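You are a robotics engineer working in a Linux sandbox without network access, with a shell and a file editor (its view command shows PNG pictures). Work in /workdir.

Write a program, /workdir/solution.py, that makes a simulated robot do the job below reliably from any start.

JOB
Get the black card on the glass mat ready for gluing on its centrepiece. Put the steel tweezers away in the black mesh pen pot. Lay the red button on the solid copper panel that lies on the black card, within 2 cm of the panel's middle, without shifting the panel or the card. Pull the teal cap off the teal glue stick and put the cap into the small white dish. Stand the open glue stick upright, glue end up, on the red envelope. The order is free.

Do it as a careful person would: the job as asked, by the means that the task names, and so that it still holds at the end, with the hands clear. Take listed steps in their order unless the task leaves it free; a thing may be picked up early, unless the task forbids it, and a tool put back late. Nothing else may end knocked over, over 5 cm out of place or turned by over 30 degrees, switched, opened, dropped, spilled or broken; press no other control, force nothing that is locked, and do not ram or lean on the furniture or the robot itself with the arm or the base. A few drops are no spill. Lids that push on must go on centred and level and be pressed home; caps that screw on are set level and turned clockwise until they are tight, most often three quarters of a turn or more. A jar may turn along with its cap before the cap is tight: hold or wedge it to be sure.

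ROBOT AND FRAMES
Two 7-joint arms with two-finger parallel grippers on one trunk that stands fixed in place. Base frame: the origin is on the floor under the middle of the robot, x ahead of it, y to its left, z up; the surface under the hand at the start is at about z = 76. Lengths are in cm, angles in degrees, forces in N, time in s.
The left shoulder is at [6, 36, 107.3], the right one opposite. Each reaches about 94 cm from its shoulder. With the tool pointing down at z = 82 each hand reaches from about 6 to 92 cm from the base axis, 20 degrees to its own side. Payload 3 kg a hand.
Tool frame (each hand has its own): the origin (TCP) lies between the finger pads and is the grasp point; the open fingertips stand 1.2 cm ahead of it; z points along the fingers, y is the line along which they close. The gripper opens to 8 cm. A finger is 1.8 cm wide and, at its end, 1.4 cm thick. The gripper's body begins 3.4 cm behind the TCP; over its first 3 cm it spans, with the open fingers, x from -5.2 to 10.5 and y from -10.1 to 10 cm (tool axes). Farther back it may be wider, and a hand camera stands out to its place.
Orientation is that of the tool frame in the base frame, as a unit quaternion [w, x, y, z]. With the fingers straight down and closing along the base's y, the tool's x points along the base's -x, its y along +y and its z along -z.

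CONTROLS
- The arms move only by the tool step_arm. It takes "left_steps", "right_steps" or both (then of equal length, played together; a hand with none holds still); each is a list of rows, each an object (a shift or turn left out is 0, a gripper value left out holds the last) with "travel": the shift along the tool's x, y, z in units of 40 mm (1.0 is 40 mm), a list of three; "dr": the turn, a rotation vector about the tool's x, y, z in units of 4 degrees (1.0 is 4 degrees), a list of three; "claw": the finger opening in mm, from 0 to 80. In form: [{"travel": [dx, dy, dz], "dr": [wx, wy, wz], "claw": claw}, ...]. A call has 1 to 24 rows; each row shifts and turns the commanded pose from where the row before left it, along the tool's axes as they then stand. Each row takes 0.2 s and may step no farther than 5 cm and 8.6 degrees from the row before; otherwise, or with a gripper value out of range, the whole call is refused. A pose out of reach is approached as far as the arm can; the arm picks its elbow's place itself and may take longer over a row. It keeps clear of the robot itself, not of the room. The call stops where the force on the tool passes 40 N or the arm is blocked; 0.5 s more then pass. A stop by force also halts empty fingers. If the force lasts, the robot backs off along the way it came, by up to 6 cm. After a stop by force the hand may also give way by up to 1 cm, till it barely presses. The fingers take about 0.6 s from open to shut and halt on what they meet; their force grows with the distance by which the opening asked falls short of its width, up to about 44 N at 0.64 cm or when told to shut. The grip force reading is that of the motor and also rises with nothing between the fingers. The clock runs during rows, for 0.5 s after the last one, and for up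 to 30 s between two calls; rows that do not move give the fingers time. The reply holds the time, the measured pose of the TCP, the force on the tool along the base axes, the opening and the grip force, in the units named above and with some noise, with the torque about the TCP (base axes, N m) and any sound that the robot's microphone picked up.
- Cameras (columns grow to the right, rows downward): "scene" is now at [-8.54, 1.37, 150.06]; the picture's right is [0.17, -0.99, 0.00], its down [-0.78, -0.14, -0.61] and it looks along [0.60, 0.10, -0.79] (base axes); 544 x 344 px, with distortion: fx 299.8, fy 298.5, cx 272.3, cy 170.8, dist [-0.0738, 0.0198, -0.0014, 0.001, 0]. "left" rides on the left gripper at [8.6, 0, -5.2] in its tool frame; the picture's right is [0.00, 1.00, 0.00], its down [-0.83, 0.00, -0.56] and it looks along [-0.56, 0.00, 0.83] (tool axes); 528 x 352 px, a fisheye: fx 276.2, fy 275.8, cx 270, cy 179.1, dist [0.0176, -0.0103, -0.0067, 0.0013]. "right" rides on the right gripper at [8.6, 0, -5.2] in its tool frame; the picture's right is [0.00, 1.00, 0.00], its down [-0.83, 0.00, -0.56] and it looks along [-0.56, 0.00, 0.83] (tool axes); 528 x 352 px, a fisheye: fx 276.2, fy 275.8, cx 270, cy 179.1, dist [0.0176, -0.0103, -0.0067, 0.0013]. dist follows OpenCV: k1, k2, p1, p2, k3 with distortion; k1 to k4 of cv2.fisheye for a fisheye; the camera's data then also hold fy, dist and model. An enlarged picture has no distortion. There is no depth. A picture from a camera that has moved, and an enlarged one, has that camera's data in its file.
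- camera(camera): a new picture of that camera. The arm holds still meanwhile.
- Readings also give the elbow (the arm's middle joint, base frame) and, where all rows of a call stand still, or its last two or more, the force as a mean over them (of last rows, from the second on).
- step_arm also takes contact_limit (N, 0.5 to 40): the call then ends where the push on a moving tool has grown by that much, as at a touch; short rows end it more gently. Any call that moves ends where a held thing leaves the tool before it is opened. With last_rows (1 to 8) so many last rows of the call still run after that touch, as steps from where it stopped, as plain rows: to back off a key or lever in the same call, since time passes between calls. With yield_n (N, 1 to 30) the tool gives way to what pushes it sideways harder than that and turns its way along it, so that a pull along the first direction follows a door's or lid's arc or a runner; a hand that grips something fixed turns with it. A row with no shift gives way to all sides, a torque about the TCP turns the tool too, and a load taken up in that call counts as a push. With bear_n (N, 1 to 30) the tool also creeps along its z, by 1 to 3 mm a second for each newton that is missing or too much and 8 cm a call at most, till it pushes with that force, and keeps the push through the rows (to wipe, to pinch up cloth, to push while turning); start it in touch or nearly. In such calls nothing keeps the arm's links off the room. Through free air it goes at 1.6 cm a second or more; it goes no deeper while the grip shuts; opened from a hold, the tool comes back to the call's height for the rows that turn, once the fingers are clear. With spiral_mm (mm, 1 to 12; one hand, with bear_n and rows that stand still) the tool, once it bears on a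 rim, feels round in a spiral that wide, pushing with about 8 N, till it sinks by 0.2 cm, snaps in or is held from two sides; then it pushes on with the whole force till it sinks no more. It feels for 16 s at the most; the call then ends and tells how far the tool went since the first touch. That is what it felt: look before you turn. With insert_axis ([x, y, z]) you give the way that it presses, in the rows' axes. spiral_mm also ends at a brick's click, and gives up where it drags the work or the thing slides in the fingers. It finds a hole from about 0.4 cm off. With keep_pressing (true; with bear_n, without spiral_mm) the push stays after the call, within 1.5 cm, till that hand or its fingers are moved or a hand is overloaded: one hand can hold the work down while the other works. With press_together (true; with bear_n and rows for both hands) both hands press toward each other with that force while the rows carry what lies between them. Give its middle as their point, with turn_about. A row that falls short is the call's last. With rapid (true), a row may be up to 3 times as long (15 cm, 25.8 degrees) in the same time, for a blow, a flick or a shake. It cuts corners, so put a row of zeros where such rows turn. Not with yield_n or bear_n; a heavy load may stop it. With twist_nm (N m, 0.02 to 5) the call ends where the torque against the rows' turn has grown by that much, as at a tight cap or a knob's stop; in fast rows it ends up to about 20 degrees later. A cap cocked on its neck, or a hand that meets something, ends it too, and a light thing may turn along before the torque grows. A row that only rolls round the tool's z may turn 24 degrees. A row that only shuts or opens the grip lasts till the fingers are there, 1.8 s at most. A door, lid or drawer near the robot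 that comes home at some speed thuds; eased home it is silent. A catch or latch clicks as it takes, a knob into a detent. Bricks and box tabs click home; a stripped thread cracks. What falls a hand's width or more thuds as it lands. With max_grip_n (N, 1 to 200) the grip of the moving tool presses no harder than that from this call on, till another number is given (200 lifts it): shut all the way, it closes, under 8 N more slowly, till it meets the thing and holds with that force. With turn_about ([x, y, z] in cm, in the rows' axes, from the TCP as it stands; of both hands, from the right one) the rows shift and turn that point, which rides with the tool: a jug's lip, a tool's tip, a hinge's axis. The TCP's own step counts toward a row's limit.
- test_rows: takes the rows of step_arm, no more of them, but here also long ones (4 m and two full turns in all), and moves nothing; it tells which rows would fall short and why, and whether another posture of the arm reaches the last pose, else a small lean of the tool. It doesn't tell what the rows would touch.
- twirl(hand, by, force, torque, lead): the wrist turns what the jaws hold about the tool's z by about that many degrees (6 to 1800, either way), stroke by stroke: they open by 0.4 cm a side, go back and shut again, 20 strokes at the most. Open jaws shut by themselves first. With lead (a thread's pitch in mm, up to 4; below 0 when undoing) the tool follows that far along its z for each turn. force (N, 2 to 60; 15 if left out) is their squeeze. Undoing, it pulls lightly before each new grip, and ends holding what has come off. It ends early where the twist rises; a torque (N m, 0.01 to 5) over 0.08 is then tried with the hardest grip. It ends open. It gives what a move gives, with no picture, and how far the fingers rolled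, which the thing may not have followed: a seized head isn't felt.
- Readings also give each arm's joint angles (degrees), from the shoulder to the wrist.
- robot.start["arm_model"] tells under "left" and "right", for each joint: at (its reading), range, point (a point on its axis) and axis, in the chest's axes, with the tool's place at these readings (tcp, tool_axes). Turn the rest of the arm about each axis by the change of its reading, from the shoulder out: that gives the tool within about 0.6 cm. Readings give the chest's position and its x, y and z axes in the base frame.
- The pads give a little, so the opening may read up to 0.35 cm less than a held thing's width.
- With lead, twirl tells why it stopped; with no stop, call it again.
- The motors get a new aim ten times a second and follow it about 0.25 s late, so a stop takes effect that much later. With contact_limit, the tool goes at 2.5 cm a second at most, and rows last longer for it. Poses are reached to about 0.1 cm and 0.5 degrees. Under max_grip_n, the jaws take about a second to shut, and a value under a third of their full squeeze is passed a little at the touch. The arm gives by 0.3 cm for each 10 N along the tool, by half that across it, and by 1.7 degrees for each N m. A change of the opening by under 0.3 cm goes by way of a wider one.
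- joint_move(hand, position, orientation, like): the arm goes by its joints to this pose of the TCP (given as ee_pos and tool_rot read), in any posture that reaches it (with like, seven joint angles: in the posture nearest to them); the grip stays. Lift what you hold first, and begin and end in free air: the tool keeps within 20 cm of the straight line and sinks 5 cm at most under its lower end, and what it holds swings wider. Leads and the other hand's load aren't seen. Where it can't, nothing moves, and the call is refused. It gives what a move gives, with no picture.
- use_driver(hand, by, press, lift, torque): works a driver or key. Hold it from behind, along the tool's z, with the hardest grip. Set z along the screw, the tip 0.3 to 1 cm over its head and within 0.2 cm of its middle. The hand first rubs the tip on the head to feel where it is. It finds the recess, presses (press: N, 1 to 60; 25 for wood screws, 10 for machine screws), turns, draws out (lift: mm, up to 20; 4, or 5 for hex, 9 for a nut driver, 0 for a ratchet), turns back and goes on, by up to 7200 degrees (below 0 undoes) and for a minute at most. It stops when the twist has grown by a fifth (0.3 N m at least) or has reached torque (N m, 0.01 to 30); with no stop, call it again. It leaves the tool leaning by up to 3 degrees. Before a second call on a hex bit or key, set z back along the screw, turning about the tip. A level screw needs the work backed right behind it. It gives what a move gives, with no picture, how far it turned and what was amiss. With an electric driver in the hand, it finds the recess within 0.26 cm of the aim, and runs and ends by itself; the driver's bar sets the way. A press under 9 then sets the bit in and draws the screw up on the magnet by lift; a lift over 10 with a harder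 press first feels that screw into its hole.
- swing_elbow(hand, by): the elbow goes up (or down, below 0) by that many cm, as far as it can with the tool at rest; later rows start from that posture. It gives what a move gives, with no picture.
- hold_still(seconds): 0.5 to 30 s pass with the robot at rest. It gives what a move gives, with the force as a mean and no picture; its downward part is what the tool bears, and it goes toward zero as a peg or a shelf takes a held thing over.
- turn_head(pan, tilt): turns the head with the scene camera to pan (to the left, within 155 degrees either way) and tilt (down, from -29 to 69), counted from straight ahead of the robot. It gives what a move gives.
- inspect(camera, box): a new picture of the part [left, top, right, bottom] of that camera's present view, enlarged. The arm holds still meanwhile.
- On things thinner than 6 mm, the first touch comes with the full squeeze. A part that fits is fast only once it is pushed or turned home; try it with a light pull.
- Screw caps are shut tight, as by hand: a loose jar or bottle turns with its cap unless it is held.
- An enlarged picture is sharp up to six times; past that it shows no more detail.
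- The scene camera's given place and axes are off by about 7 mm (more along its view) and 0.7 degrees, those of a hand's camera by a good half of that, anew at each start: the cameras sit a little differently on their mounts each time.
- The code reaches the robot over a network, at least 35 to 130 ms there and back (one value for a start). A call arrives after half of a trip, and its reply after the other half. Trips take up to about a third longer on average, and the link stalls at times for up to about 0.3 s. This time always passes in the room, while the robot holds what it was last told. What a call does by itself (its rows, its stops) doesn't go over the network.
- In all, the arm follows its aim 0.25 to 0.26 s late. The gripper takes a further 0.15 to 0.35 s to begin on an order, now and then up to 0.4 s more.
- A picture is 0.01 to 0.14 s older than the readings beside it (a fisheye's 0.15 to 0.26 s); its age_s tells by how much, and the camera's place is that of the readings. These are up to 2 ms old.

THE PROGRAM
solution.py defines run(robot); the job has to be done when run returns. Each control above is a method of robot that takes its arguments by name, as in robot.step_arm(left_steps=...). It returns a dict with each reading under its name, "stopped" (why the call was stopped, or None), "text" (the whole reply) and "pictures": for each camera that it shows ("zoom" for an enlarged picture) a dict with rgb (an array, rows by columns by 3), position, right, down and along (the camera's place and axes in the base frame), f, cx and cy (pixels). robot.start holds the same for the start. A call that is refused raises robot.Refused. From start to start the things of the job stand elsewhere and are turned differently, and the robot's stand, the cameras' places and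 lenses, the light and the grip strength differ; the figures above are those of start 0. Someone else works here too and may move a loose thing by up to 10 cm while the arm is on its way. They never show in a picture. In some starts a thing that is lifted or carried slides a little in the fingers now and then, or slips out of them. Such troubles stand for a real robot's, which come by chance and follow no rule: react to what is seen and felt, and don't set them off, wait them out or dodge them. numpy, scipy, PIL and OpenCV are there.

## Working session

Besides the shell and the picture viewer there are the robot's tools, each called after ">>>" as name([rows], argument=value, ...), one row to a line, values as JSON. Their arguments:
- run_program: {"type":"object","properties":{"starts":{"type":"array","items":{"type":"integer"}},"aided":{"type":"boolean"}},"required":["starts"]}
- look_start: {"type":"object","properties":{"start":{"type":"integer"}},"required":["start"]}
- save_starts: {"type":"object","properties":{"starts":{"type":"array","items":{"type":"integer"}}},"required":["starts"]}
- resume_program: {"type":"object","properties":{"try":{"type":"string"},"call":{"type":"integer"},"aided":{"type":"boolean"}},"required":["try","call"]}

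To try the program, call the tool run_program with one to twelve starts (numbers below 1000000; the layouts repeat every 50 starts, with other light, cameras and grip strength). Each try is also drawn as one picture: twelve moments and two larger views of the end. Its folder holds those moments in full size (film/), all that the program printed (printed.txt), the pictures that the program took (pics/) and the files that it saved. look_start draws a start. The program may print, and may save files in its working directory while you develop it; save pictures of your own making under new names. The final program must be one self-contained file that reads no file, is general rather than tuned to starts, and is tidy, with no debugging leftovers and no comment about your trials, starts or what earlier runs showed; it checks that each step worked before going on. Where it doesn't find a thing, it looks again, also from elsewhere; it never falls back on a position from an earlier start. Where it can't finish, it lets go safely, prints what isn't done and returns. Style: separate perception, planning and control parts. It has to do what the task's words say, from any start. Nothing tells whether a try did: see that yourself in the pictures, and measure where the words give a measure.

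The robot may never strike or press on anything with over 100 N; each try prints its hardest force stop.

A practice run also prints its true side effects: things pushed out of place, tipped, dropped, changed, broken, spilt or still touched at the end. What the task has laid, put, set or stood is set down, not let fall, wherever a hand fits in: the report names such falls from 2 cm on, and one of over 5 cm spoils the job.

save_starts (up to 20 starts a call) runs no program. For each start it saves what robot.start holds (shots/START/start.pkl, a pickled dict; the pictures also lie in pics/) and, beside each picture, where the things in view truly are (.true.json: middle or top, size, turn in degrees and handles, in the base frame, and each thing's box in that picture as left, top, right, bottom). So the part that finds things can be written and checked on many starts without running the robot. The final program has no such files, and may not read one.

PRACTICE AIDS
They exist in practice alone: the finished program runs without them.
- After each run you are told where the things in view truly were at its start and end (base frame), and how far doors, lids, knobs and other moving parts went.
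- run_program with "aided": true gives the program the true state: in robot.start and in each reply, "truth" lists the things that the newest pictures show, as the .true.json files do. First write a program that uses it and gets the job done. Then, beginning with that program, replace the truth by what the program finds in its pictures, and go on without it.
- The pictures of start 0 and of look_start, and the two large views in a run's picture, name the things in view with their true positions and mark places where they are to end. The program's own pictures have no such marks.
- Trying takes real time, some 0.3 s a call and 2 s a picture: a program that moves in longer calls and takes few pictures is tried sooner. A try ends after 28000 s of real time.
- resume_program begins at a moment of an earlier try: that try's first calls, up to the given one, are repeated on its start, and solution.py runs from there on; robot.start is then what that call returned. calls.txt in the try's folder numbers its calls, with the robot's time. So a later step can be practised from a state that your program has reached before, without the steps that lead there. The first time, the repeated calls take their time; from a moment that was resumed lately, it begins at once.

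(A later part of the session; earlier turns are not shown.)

```bash
cd /workdir && cat src/c_planning.py
```

```text
# ======================================================================================
# Planning
# ======================================================================================

HAND_POINTS = np.vstack([box_points(low, high, 2.0) for low, high in HAND_BOXES])
HAND_BALLS = np.array([[0, y, -7.5, 4.2] for y in (-7.5, -3.7, 0, 3.7, 7.5)]
                      + [[0, 0, -1.5, 3.2], [9, 0, -6.8, 2.0], [-4, 0, -6.5, 2.6]])
HEADROOM, HEADROOM_FROM = 131.0, 52.0  # desk lamps hang over the far part of the desk
TRAVEL_HEIGHT = 99.0
OVER_ALL = DESK + PEN_LENGTH  # higher than anything that may have been moved into the way
POINTING_DOWN = frame((0, 0, 0), -Z, -X)


class ArmModel:
    """Kinematics and bulk of one arm. Postures come in stacks of shape (n, 7)."""

    EASY = np.array([15.0, 5.0, 10.0, 120.0, 0.0, 65.0, -45.0])
    STIFFNESS = np.array([0.5, 0.6, 1.0, 0.1, 0.25, 0.4, 0.08])
    LIMIT_MARGIN, LEAST_ELBOW_BEND = 5.0, 36.0

    def __init__(self, model, chest):
        self.zero = np.array(model['at'], float)
        limits = np.array(model['range'], float)
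        self.low, self.high = limits[:, 0] + self.LIMIT_MARGIN, limits[:, 1] - self.LIMIT_MARGIN
        self.low[3] = self.LEAST_ELBOW_BEND
        self.points = np.array(model['point'], float) + chest
        self.axes = unit(model['axis'])
        self.cross = np.array([np.cross(np.eye(3), axis) for axis in self.axes])
        tool_axes = np.array(model['tool_axes'], float)
        self.tool = frame(np.array(model['tcp']) + chest, tool_axes[2], tool_axes[0])
        self.shoulder = self.points[0]
        self.sign = np.sign(self.shoulder[1])
        self.ball_links, self.ball_points, self.ball_radii = self._bulk()
        self.parked = self.solve((shift((36, 54 * self.sign, TRAVEL_HEIGHT + 1)) @ POINTING_DOWN)[None])[0][0]

    def _bulk(self):
        """Balls that cover the arm from the upper arm to the wrist, and the link of each."""
        shoulder, elbow, wrist = self.points[1], self.points[3], self.points[5]
        forearm = self.axes[4] * np.sign(self.axes[4] @ (wrist - elbow))
        inward = self.axes[5] * -np.sign(self.axes[5][1]) * self.sign
        balls = [(2, shoulder + (elbow - shoulder) * share, 7.0) for share in (0.35, 0.65)]
        balls += [(3, elbow + self.axes[3] * offset, 7.0) for offset in (-5, 5)]
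        balls += [(4, wrist - forearm * back, 6.3) for back in (34, 28, 22)]
        balls += [(4, wrist - forearm * back + inward * offset, 5.2)
                  for back, offset in ((18, 4.5), (12, 7), (6, 8), (0, 8), (0, 4))]
        balls += [(5, wrist, 5.6)]
        balls += [(6, carry(self.tool, np.array([[0, 0, z]]))[0], 4.7) for z in (-14, -17.5, -21, -24.5)]
        return tuple(np.array(column) for column in zip(*balls))

    def links(self, postures):
        angles = np.radians(postures - self.zero)[..., None, None]
        rotations = np.eye(3) + np.sin(angles) * self.cross + (1 - np.cos(angles)) * (self.cross @ self.cross)
        links = np.zeros(postures.shape + (4, 4))
        links[..., :3, :3] = rotations
        links[..., :3, 3] = self.points - (rotations @ self.points[..., None])[..., 0]
        links[..., 3, 3] = 1
        for joint in range(1, 7):
            links[:, joint] = links[:, joint - 1] @ links[:, joint]
        return links

    def poses(self, postures):
        return self.links(postures)[:, 6] @ self.tool

    def balls(self, postures):
        links = self.links(postures)[:, self.ball_links]
        return (links[..., :3, :3] @ self.ball_points[..., None])[..., 0] + links[..., :3, 3]

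    def all_balls(self, posture):
        """Arm and hand in one posture, as rows of x, y, z, radius."""
        hand = carry(self.poses(posture[None])[0], HAND_BALLS[:, :3])
        return np.c_[np.vstack([self.balls(posture[None])[0], hand]), np.r_[self.ball_radii, HAND_BALLS[:, 3]]]

    def strain(self, postures):
        """How awkward postures are: far from the easy one, or near a joint's limit."""
        room = np.minimum(postures - self.low, self.high - postures)
        return (self.STIFFNESS * ((postures - self.EASY) / 90) ** 2 + np.maximum(0, 1 - room / 15) ** 2).sum(-1)

    def converge(self, postures, goals, rounds, relax=0.0):
        """Least joint motion toward the goal poses, as the arm's own control does it.

        With relax, the spare freedom is used to ease the posture. Returns the postures and
        which of them reach their goal.
        """
        for step in range(rounds + 1):
            links = self.links(postures)
            tools = links[:, 6] @ self.tool
            swing = Rotation.from_matrix(goals[:, :3, :3] @ np.swapaxes(tools[:, :3, :3], 1, 2)).as_rotvec()
            error = np.c_[(goals[:, :3, 3] - tools[:, :3, 3]) / 100, swing]
            if step == rounds:
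                return postures, np.abs(error * [4, 4, 4, 1, 1, 1]).max(1) < 0.004
            axes = (links[..., :3, :3] @ self.axes[..., None])[..., 0]
            points = (links[..., :3, :3] @ self.points[..., None])[..., 0] + links[..., :3, 3]
            jacobian_t = np.concatenate([np.cross(axes, tools[:, None, :3, 3] - points) / 100, axes], 2)
            jacobian = np.swapaxes(jacobian_t, 1, 2)
            ease = np.zeros_like(postures)
            if relax and step < rounds - 4:
                pushed = np.maximum(0, self.low + 15 - postures) - np.maximum(0, postures - self.high + 15)
                ease = np.radians(relax * (self.STIFFNESS * (self.EASY - postures) + 3 * pushed))
            wanted = error[..., None] - jacobian @ ease[..., None]
            least = jacobian_t @ np.linalg.solve(jacobian @ jacobian_t + 1e-4 * np.eye(6), wanted)
            change = np.degrees(ease + least[..., 0])
            change *= np.minimum(1, 25 / np.maximum(np.abs(change).max(1, keepdims=True), 1e-9))
            postures = np.clip(postures + change, self.low, self.high)

    def solve(self, goals):
        """The easiest posture for each goal pose, and its strain (infinite if out of reach)."""
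        seeds = [[20.0, 15, 10, 115, roll, 60, twist] for roll in (-90, 0, 90) for twist in (-150, -45, 60)]
        starts, targets = np.tile(seeds, (len(goals), 1)), np.repeat(goals, len(seeds), 0)
        postures, reached = self.converge(starts, targets, 32, relax=0.3)
        strain = np.where(reached, self.strain(postures), np.inf).reshape(len(goals), -1)
        best = strain.argmin(1)
        rows = np.arange(len(goals))
        return postures.reshape(len(goals), -1, 7)[rows, best], strain[rows, best]

    def follow(self, postures, paths):
        """Postures along paths of poses (n, k, 4, 4), and which paths can be followed."""
        steps, followed = [], np.ones(len(postures), bool)
        for k in range(paths.shape[1]):
            postures, reached = self.converge(postures, paths[:, k], 3)
            followed &= reached
            steps.append(postures)
        return np.stack(steps, 1), followed


def path_through(poses, counts):
    """Straight ways through poses, each cut into so many pieces; the first pose is included."""
    legs = [between(a, b, np.arange(1, n + 1) / n) for a, b, n in zip(poses, poses[1:], counts)]
    return np.concatenate([poses[0][None]] + legs)


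def piece_counts(poses, length=2.0, angle=8.0):
    return [int(max(1, *np.ceil(np.divide(apart(a, b), (length, angle))))) for a, b in zip(poses, poses[1:])]


def distance_to_vessel(points, vessel, hollow):
    """Distance from points to the pot or the dish as a solid, or to its wall alone; below 0 within."""
    radius, height = (POT_RADIUS, POT_HEIGHT) if vessel.name == 'pot' else (DISH_RADIUS, DISH_HEIGHT)
    radii, heights = level_distance(points, vessel.at), points[..., 2] - vessel.at[2]
    out, above = radii - radius, heights - height
    solid = np.hypot(np.maximum(out, 0), np.maximum(above, 0)) + np.minimum(np.maximum(out, above), 0)
    if not hollow:
        return solid
    if vessel.name == 'pot':
        return np.maximum(solid, -out - 0.5)
    return np.maximum(solid, 0.8 * (heights - DISH_FLOOR) - 0.6 * (radii - DISH_FLOOR_RADIUS))


class Room:
    """What one arm has to keep clear of. Slack is the clearance left beyond the needed margin."""

    HAND_MARGIN, FINGER_MARGIN, ARM_MARGIN = 0.7, 0.3, 2.0

    def __init__(self, things, model, gap, load=None, other=None, other_hand=True, into=None):
        """load: the held thing in the tool frame; other: the other arm's balls; into: a vessel to be entered."""
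        self.model, self.things, self.other, self.into = model, things, other, into
        self.other_hand = other_hand
        fingers = np.vstack([box_points(low, high, 1.5) for low, high in finger_boxes(gap)])
        self.tips = np.c_[fingers, np.zeros(len(fingers))]
        if load is not None:
            balls = load.balls()
            radii = balls[:, 3] * (0.3 if into == 'pot' else 1.0)  # in the pot, the tweezers may brush pens and wall
            self.tips = np.vstack([self.tips, np.c_[carry(load.pose, balls[:, :3]), radii]])

    def distance(self, points, enter=False):
        """Distance from points to the nearest standing thing."""
        nearest = np.full(points.shape[:-1], 50.0)
        for thing in self.things:
            if thing.name in ('pot', 'dish'):
                nearest = np.minimum(nearest, distance_to_vessel(points, thing, enter and thing.name == self.into))
                for foot, top in thing.pens:
                    nearest = np.minimum(nearest, distance_to_rod(points, foot, top) - PEN_RADIUS - 0.15)
            elif thing.name in ('stick', 'cap', 'tweezers', 'button'):
                balls = thing.balls()
                ends = carry(thing.pose, balls[[0, len(balls) // 2 if thing.name == 'button' else -1], :3])
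                nearest = np.minimum(nearest, distance_to_rod(points, *ends) - balls[:, 3].max() - 0.2)
        return nearest

    def hand_slack(self, poses):
        """Slack of the hand and its load to things, and of the hand's body to the desk."""
        body, tips = carry(poses, HAND_POINTS), carry(poses, self.tips[:, :3])
        to_things = np.minimum(self.distance(body).min(-1) - self.HAND_MARGIN,
                               (self.distance(tips, enter=True) - self.tips[:, 3]).min(-1) - self.FINGER_MARGIN)
        return to_things, body[..., 2].min(-1) - MAT - 0.3

    def lowest(self, poses):
        tips = (carry(poses, self.tips[:, :3])[..., 2] - self.tips[:, 3]).min(-1)
        return np.minimum(tips, carry(poses, HAND_POINTS)[..., 2].min(-1))

    def arm_slack(self, postures):
        """Slack of the arm to things, desk, lamps, the trunk and the other arm."""
        model = self.model
        arm, radii = model.balls(postures), model.ball_radii
        hand = carry(model.poses(postures), HAND_BALLS[:, :3])
        slack = np.minimum(self.distance(arm), arm[..., 2] - MAT) - radii - self.ARM_MARGIN
        to_lamps = np.hypot(np.maximum(0, HEADROOM - arm[..., 2]), np.maximum(0, HEADROOM_FROM - arm[..., 0]))
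        slack = np.minimum(slack, to_lamps - radii).min(1)
        outer = model.ball_links >= 5
        far, far_radii = np.concatenate([arm[:, outer], hand], 1), np.r_[radii[outer], HAND_BALLS[:, 3]]
        slack = np.minimum(slack, (far[..., 0] - far_radii).min(1) - model.shoulder[0])
        for base in (model.shoulder, model.shoulder * [1, -1, 1]):
            slack = np.minimum(slack, (distance_to_rod(far, base - 35 * Z, base + 4 * Z) - far_radii).min(1) - 11.0)
        if self.other is not None:
            mine, mine_radii = np.concatenate([arm, hand], 1), np.r_[radii, HAND_BALLS[:, 3]]
            distances = np.linalg.norm(mine[:, :, None] - self.other[:, :3], axis=-1)
            gaps = distances - mine_radii[:, None] - self.other[:, 3]
            if not self.other_hand:
                gaps[:, len(radii):, len(radii):] = 50.0
            slack = np.minimum(slack, gaps.min((1, 2)) - (2.5 if self.other_hand else 1.0))
        return slack

    def slack(self, postures):
        return np.minimum(np.minimum(*self.hand_slack(self.model.poses(postures))), self.arm_slack(postures))


@dataclass
class Reach:
    """Straight ways through tool poses; the last pose is where the work is done."""
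    poses: list
    cost: float = 0.0
    tag: object = None
    postures: np.ndarray = None  # along the ways, once rated


def rate(reaches, room):
    """Those reaches that the arm can do clear of everything, cheapest first."""
    if not reaches:
        return []
    model = room.model
    counts = piece_counts(reaches[0].poses, 2.5)
    paths = np.array([path_through(reach.poses, counts) for reach in reaches])
    to_things, to_desk = (np.array(part) for part in zip(*(np.min(room.hand_slack(path), 1) for path in paths)))
    costs = np.array([reach.cost for reach in reaches]) + 0.5 * np.maximum(0, 2.5 - to_things) ** 2
    index = np.flatnonzero((to_things >= 0) & (to_desk >= 0))
    index = index[np.argsort(costs[index], kind='stable')][:240]
    if not len(index):
        return []
    ends, strain = model.solve(paths[index, -1])
    postures, followed = model.follow(ends, paths[index, ::-1])
    postures = postures[:, ::-1]
    slack = room.arm_slack(postures.reshape(-1, 7)).reshape(len(index), -1).min(1)
    costs = costs[index] + np.maximum(strain, model.strain(postures[:, 0])) + 0.1 * np.maximum(0, 3 - slack) ** 2
    good = np.flatnonzero(followed & (slack >= 0) & np.isfinite(costs))
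    return [replace(reaches[index[i]], cost=costs[i], postures=postures[i]) for i in good[np.argsort(costs[good])]]


def way_is_clear(room, postures, spare, floor):
    """Whether a way keeps its distance; near its ends, as much as they have is enough."""
    poses = room.model.poses(postures)
    to_things, to_desk = room.hand_slack(poses)
    travelled = np.r_[0, np.cumsum(np.linalg.norm(np.diff(poses[:, :3, 3], axis=0), axis=1))]
    for slack, wanted, slope in ((to_things, spare, 0.05 * spare), (to_desk, 0.0, 0.1),
                                 (room.arm_slack(postures), 0.0, 0.1), (room.lowest(poses), floor, 0.3)):
        near_start = slack[0] - 0.25 + slope * travelled
        near_end = slack[-1] - 0.25 + slope * (travelled[-1] - travelled)
        if (slack < np.minimum(wanted, np.minimum(near_start, near_end))).any():
            return False
    return True


def plan_retreat(room, posture, start, length):
    """The pose to go to from start to get about so far away from the desk: up, back along the fingers, or both."""
    ways = length * np.array([(0, 1), (0.57, 0.57), (1.3, 0.15), (0, 0.43), (0.57, 0.07)])
    goals = [lifted(backed(start, back), rise) for back, rise in ways]
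    paths = np.array([path_through([start, goal], [6]) for goal in goals])
    postures, followed = room.model.follow(np.tile(posture, (len(goals), 1)), paths)
    slack = np.array([room.slack(way[1:]).min() for way in postures])
    return goals[np.argmax(np.where(followed, np.minimum(slack, 1.5), -50) - 0.05 * np.arange(len(goals)))]


def plan_glide(room, posture, goal):
    """Poses to go straight through to a goal, as low as the things on the desk allow, or None."""
    start = room.model.poses(posture[None])[0]
    for rise in (0, 3, 6, 9, 13):
        level = max(start[2, 3], goal[2, 3]) + rise
        vias = [shift(Z * (level - pose[2, 3])) @ pose for pose in (start, goal)]
        for poses in ([start, goal],) * (rise == 0) + ([start] + vias + [goal],):
            postures, followed = room.model.follow(posture[None], path_through(poses, piece_counts(poses))[None])
            if followed[0] and way_is_clear(room, postures[0], 1.5, MAT + 1.5):
                vias = path_through(poses, piece_counts(poses, np.inf, 120.0))  # a half turn could go either way
                return vias[1:], postures[0, -1]
    return None


def plan_swing(room, start, goal):
    """Postures to go through by the joints from one posture to another, or None."""
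    model = room.model

    def height(posture):
        return model.poses(posture[None])[0, 2, 3]

    def adjusted(posture, floor, level=None, pull=0.0):
        """With the hand at that level, but over the floor, and pulled in toward the shoulder."""
        pose = model.poses(posture[None])[0]
        rise = max(floor - room.lowest(pose), 0.0 if level is None else level - pose[2, 3])
        rise = min(rise, max(0.0 if level is None else -99.0, TRAVEL_HEIGHT + 3 - pose[2, 3]))
        inward = unit((model.shoulder - pose[:3, 3]) * [1, 1, 0])
        for extra in (0, 4, 8):
            moved, reached = model.converge(posture[None], (shift(Z * rise + inward * (pull + extra)) @ pose)[None], 8)
            if reached[0]:
                return moved[0]
        return posture

    def routes(least):
        yield [start, goal]
        for pull, floor, count in itertools.product((0, 12, -10), (least + 2, DESK + 22), (1, 3)):
            up, over = adjusted(start, floor), adjusted(goal, floor)
            vias = [adjusted(up + (over - up) * share, floor, height(up) + (height(over) - height(up)) * share, pull)
                    for share in np.arange(1, count + 1) / (count + 1)]
            yield [start, up] + vias + [over, goal]

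    for spare, floor in ((2.0, OVER_ALL), (2.0, DESK + 7), (0.7, DESK + 4)):
        for route in routes(floor):
            legs = [np.linspace(a, b, int(np.abs(b - a).max() / 3) + 2) for a, b in zip(route, route[1:])]
            if way_is_clear(room, np.concatenate(legs), spare, floor):
                return [b for a, b in zip(route, route[1:]) if np.abs(b - a).max() > 0.5]
    return None
```

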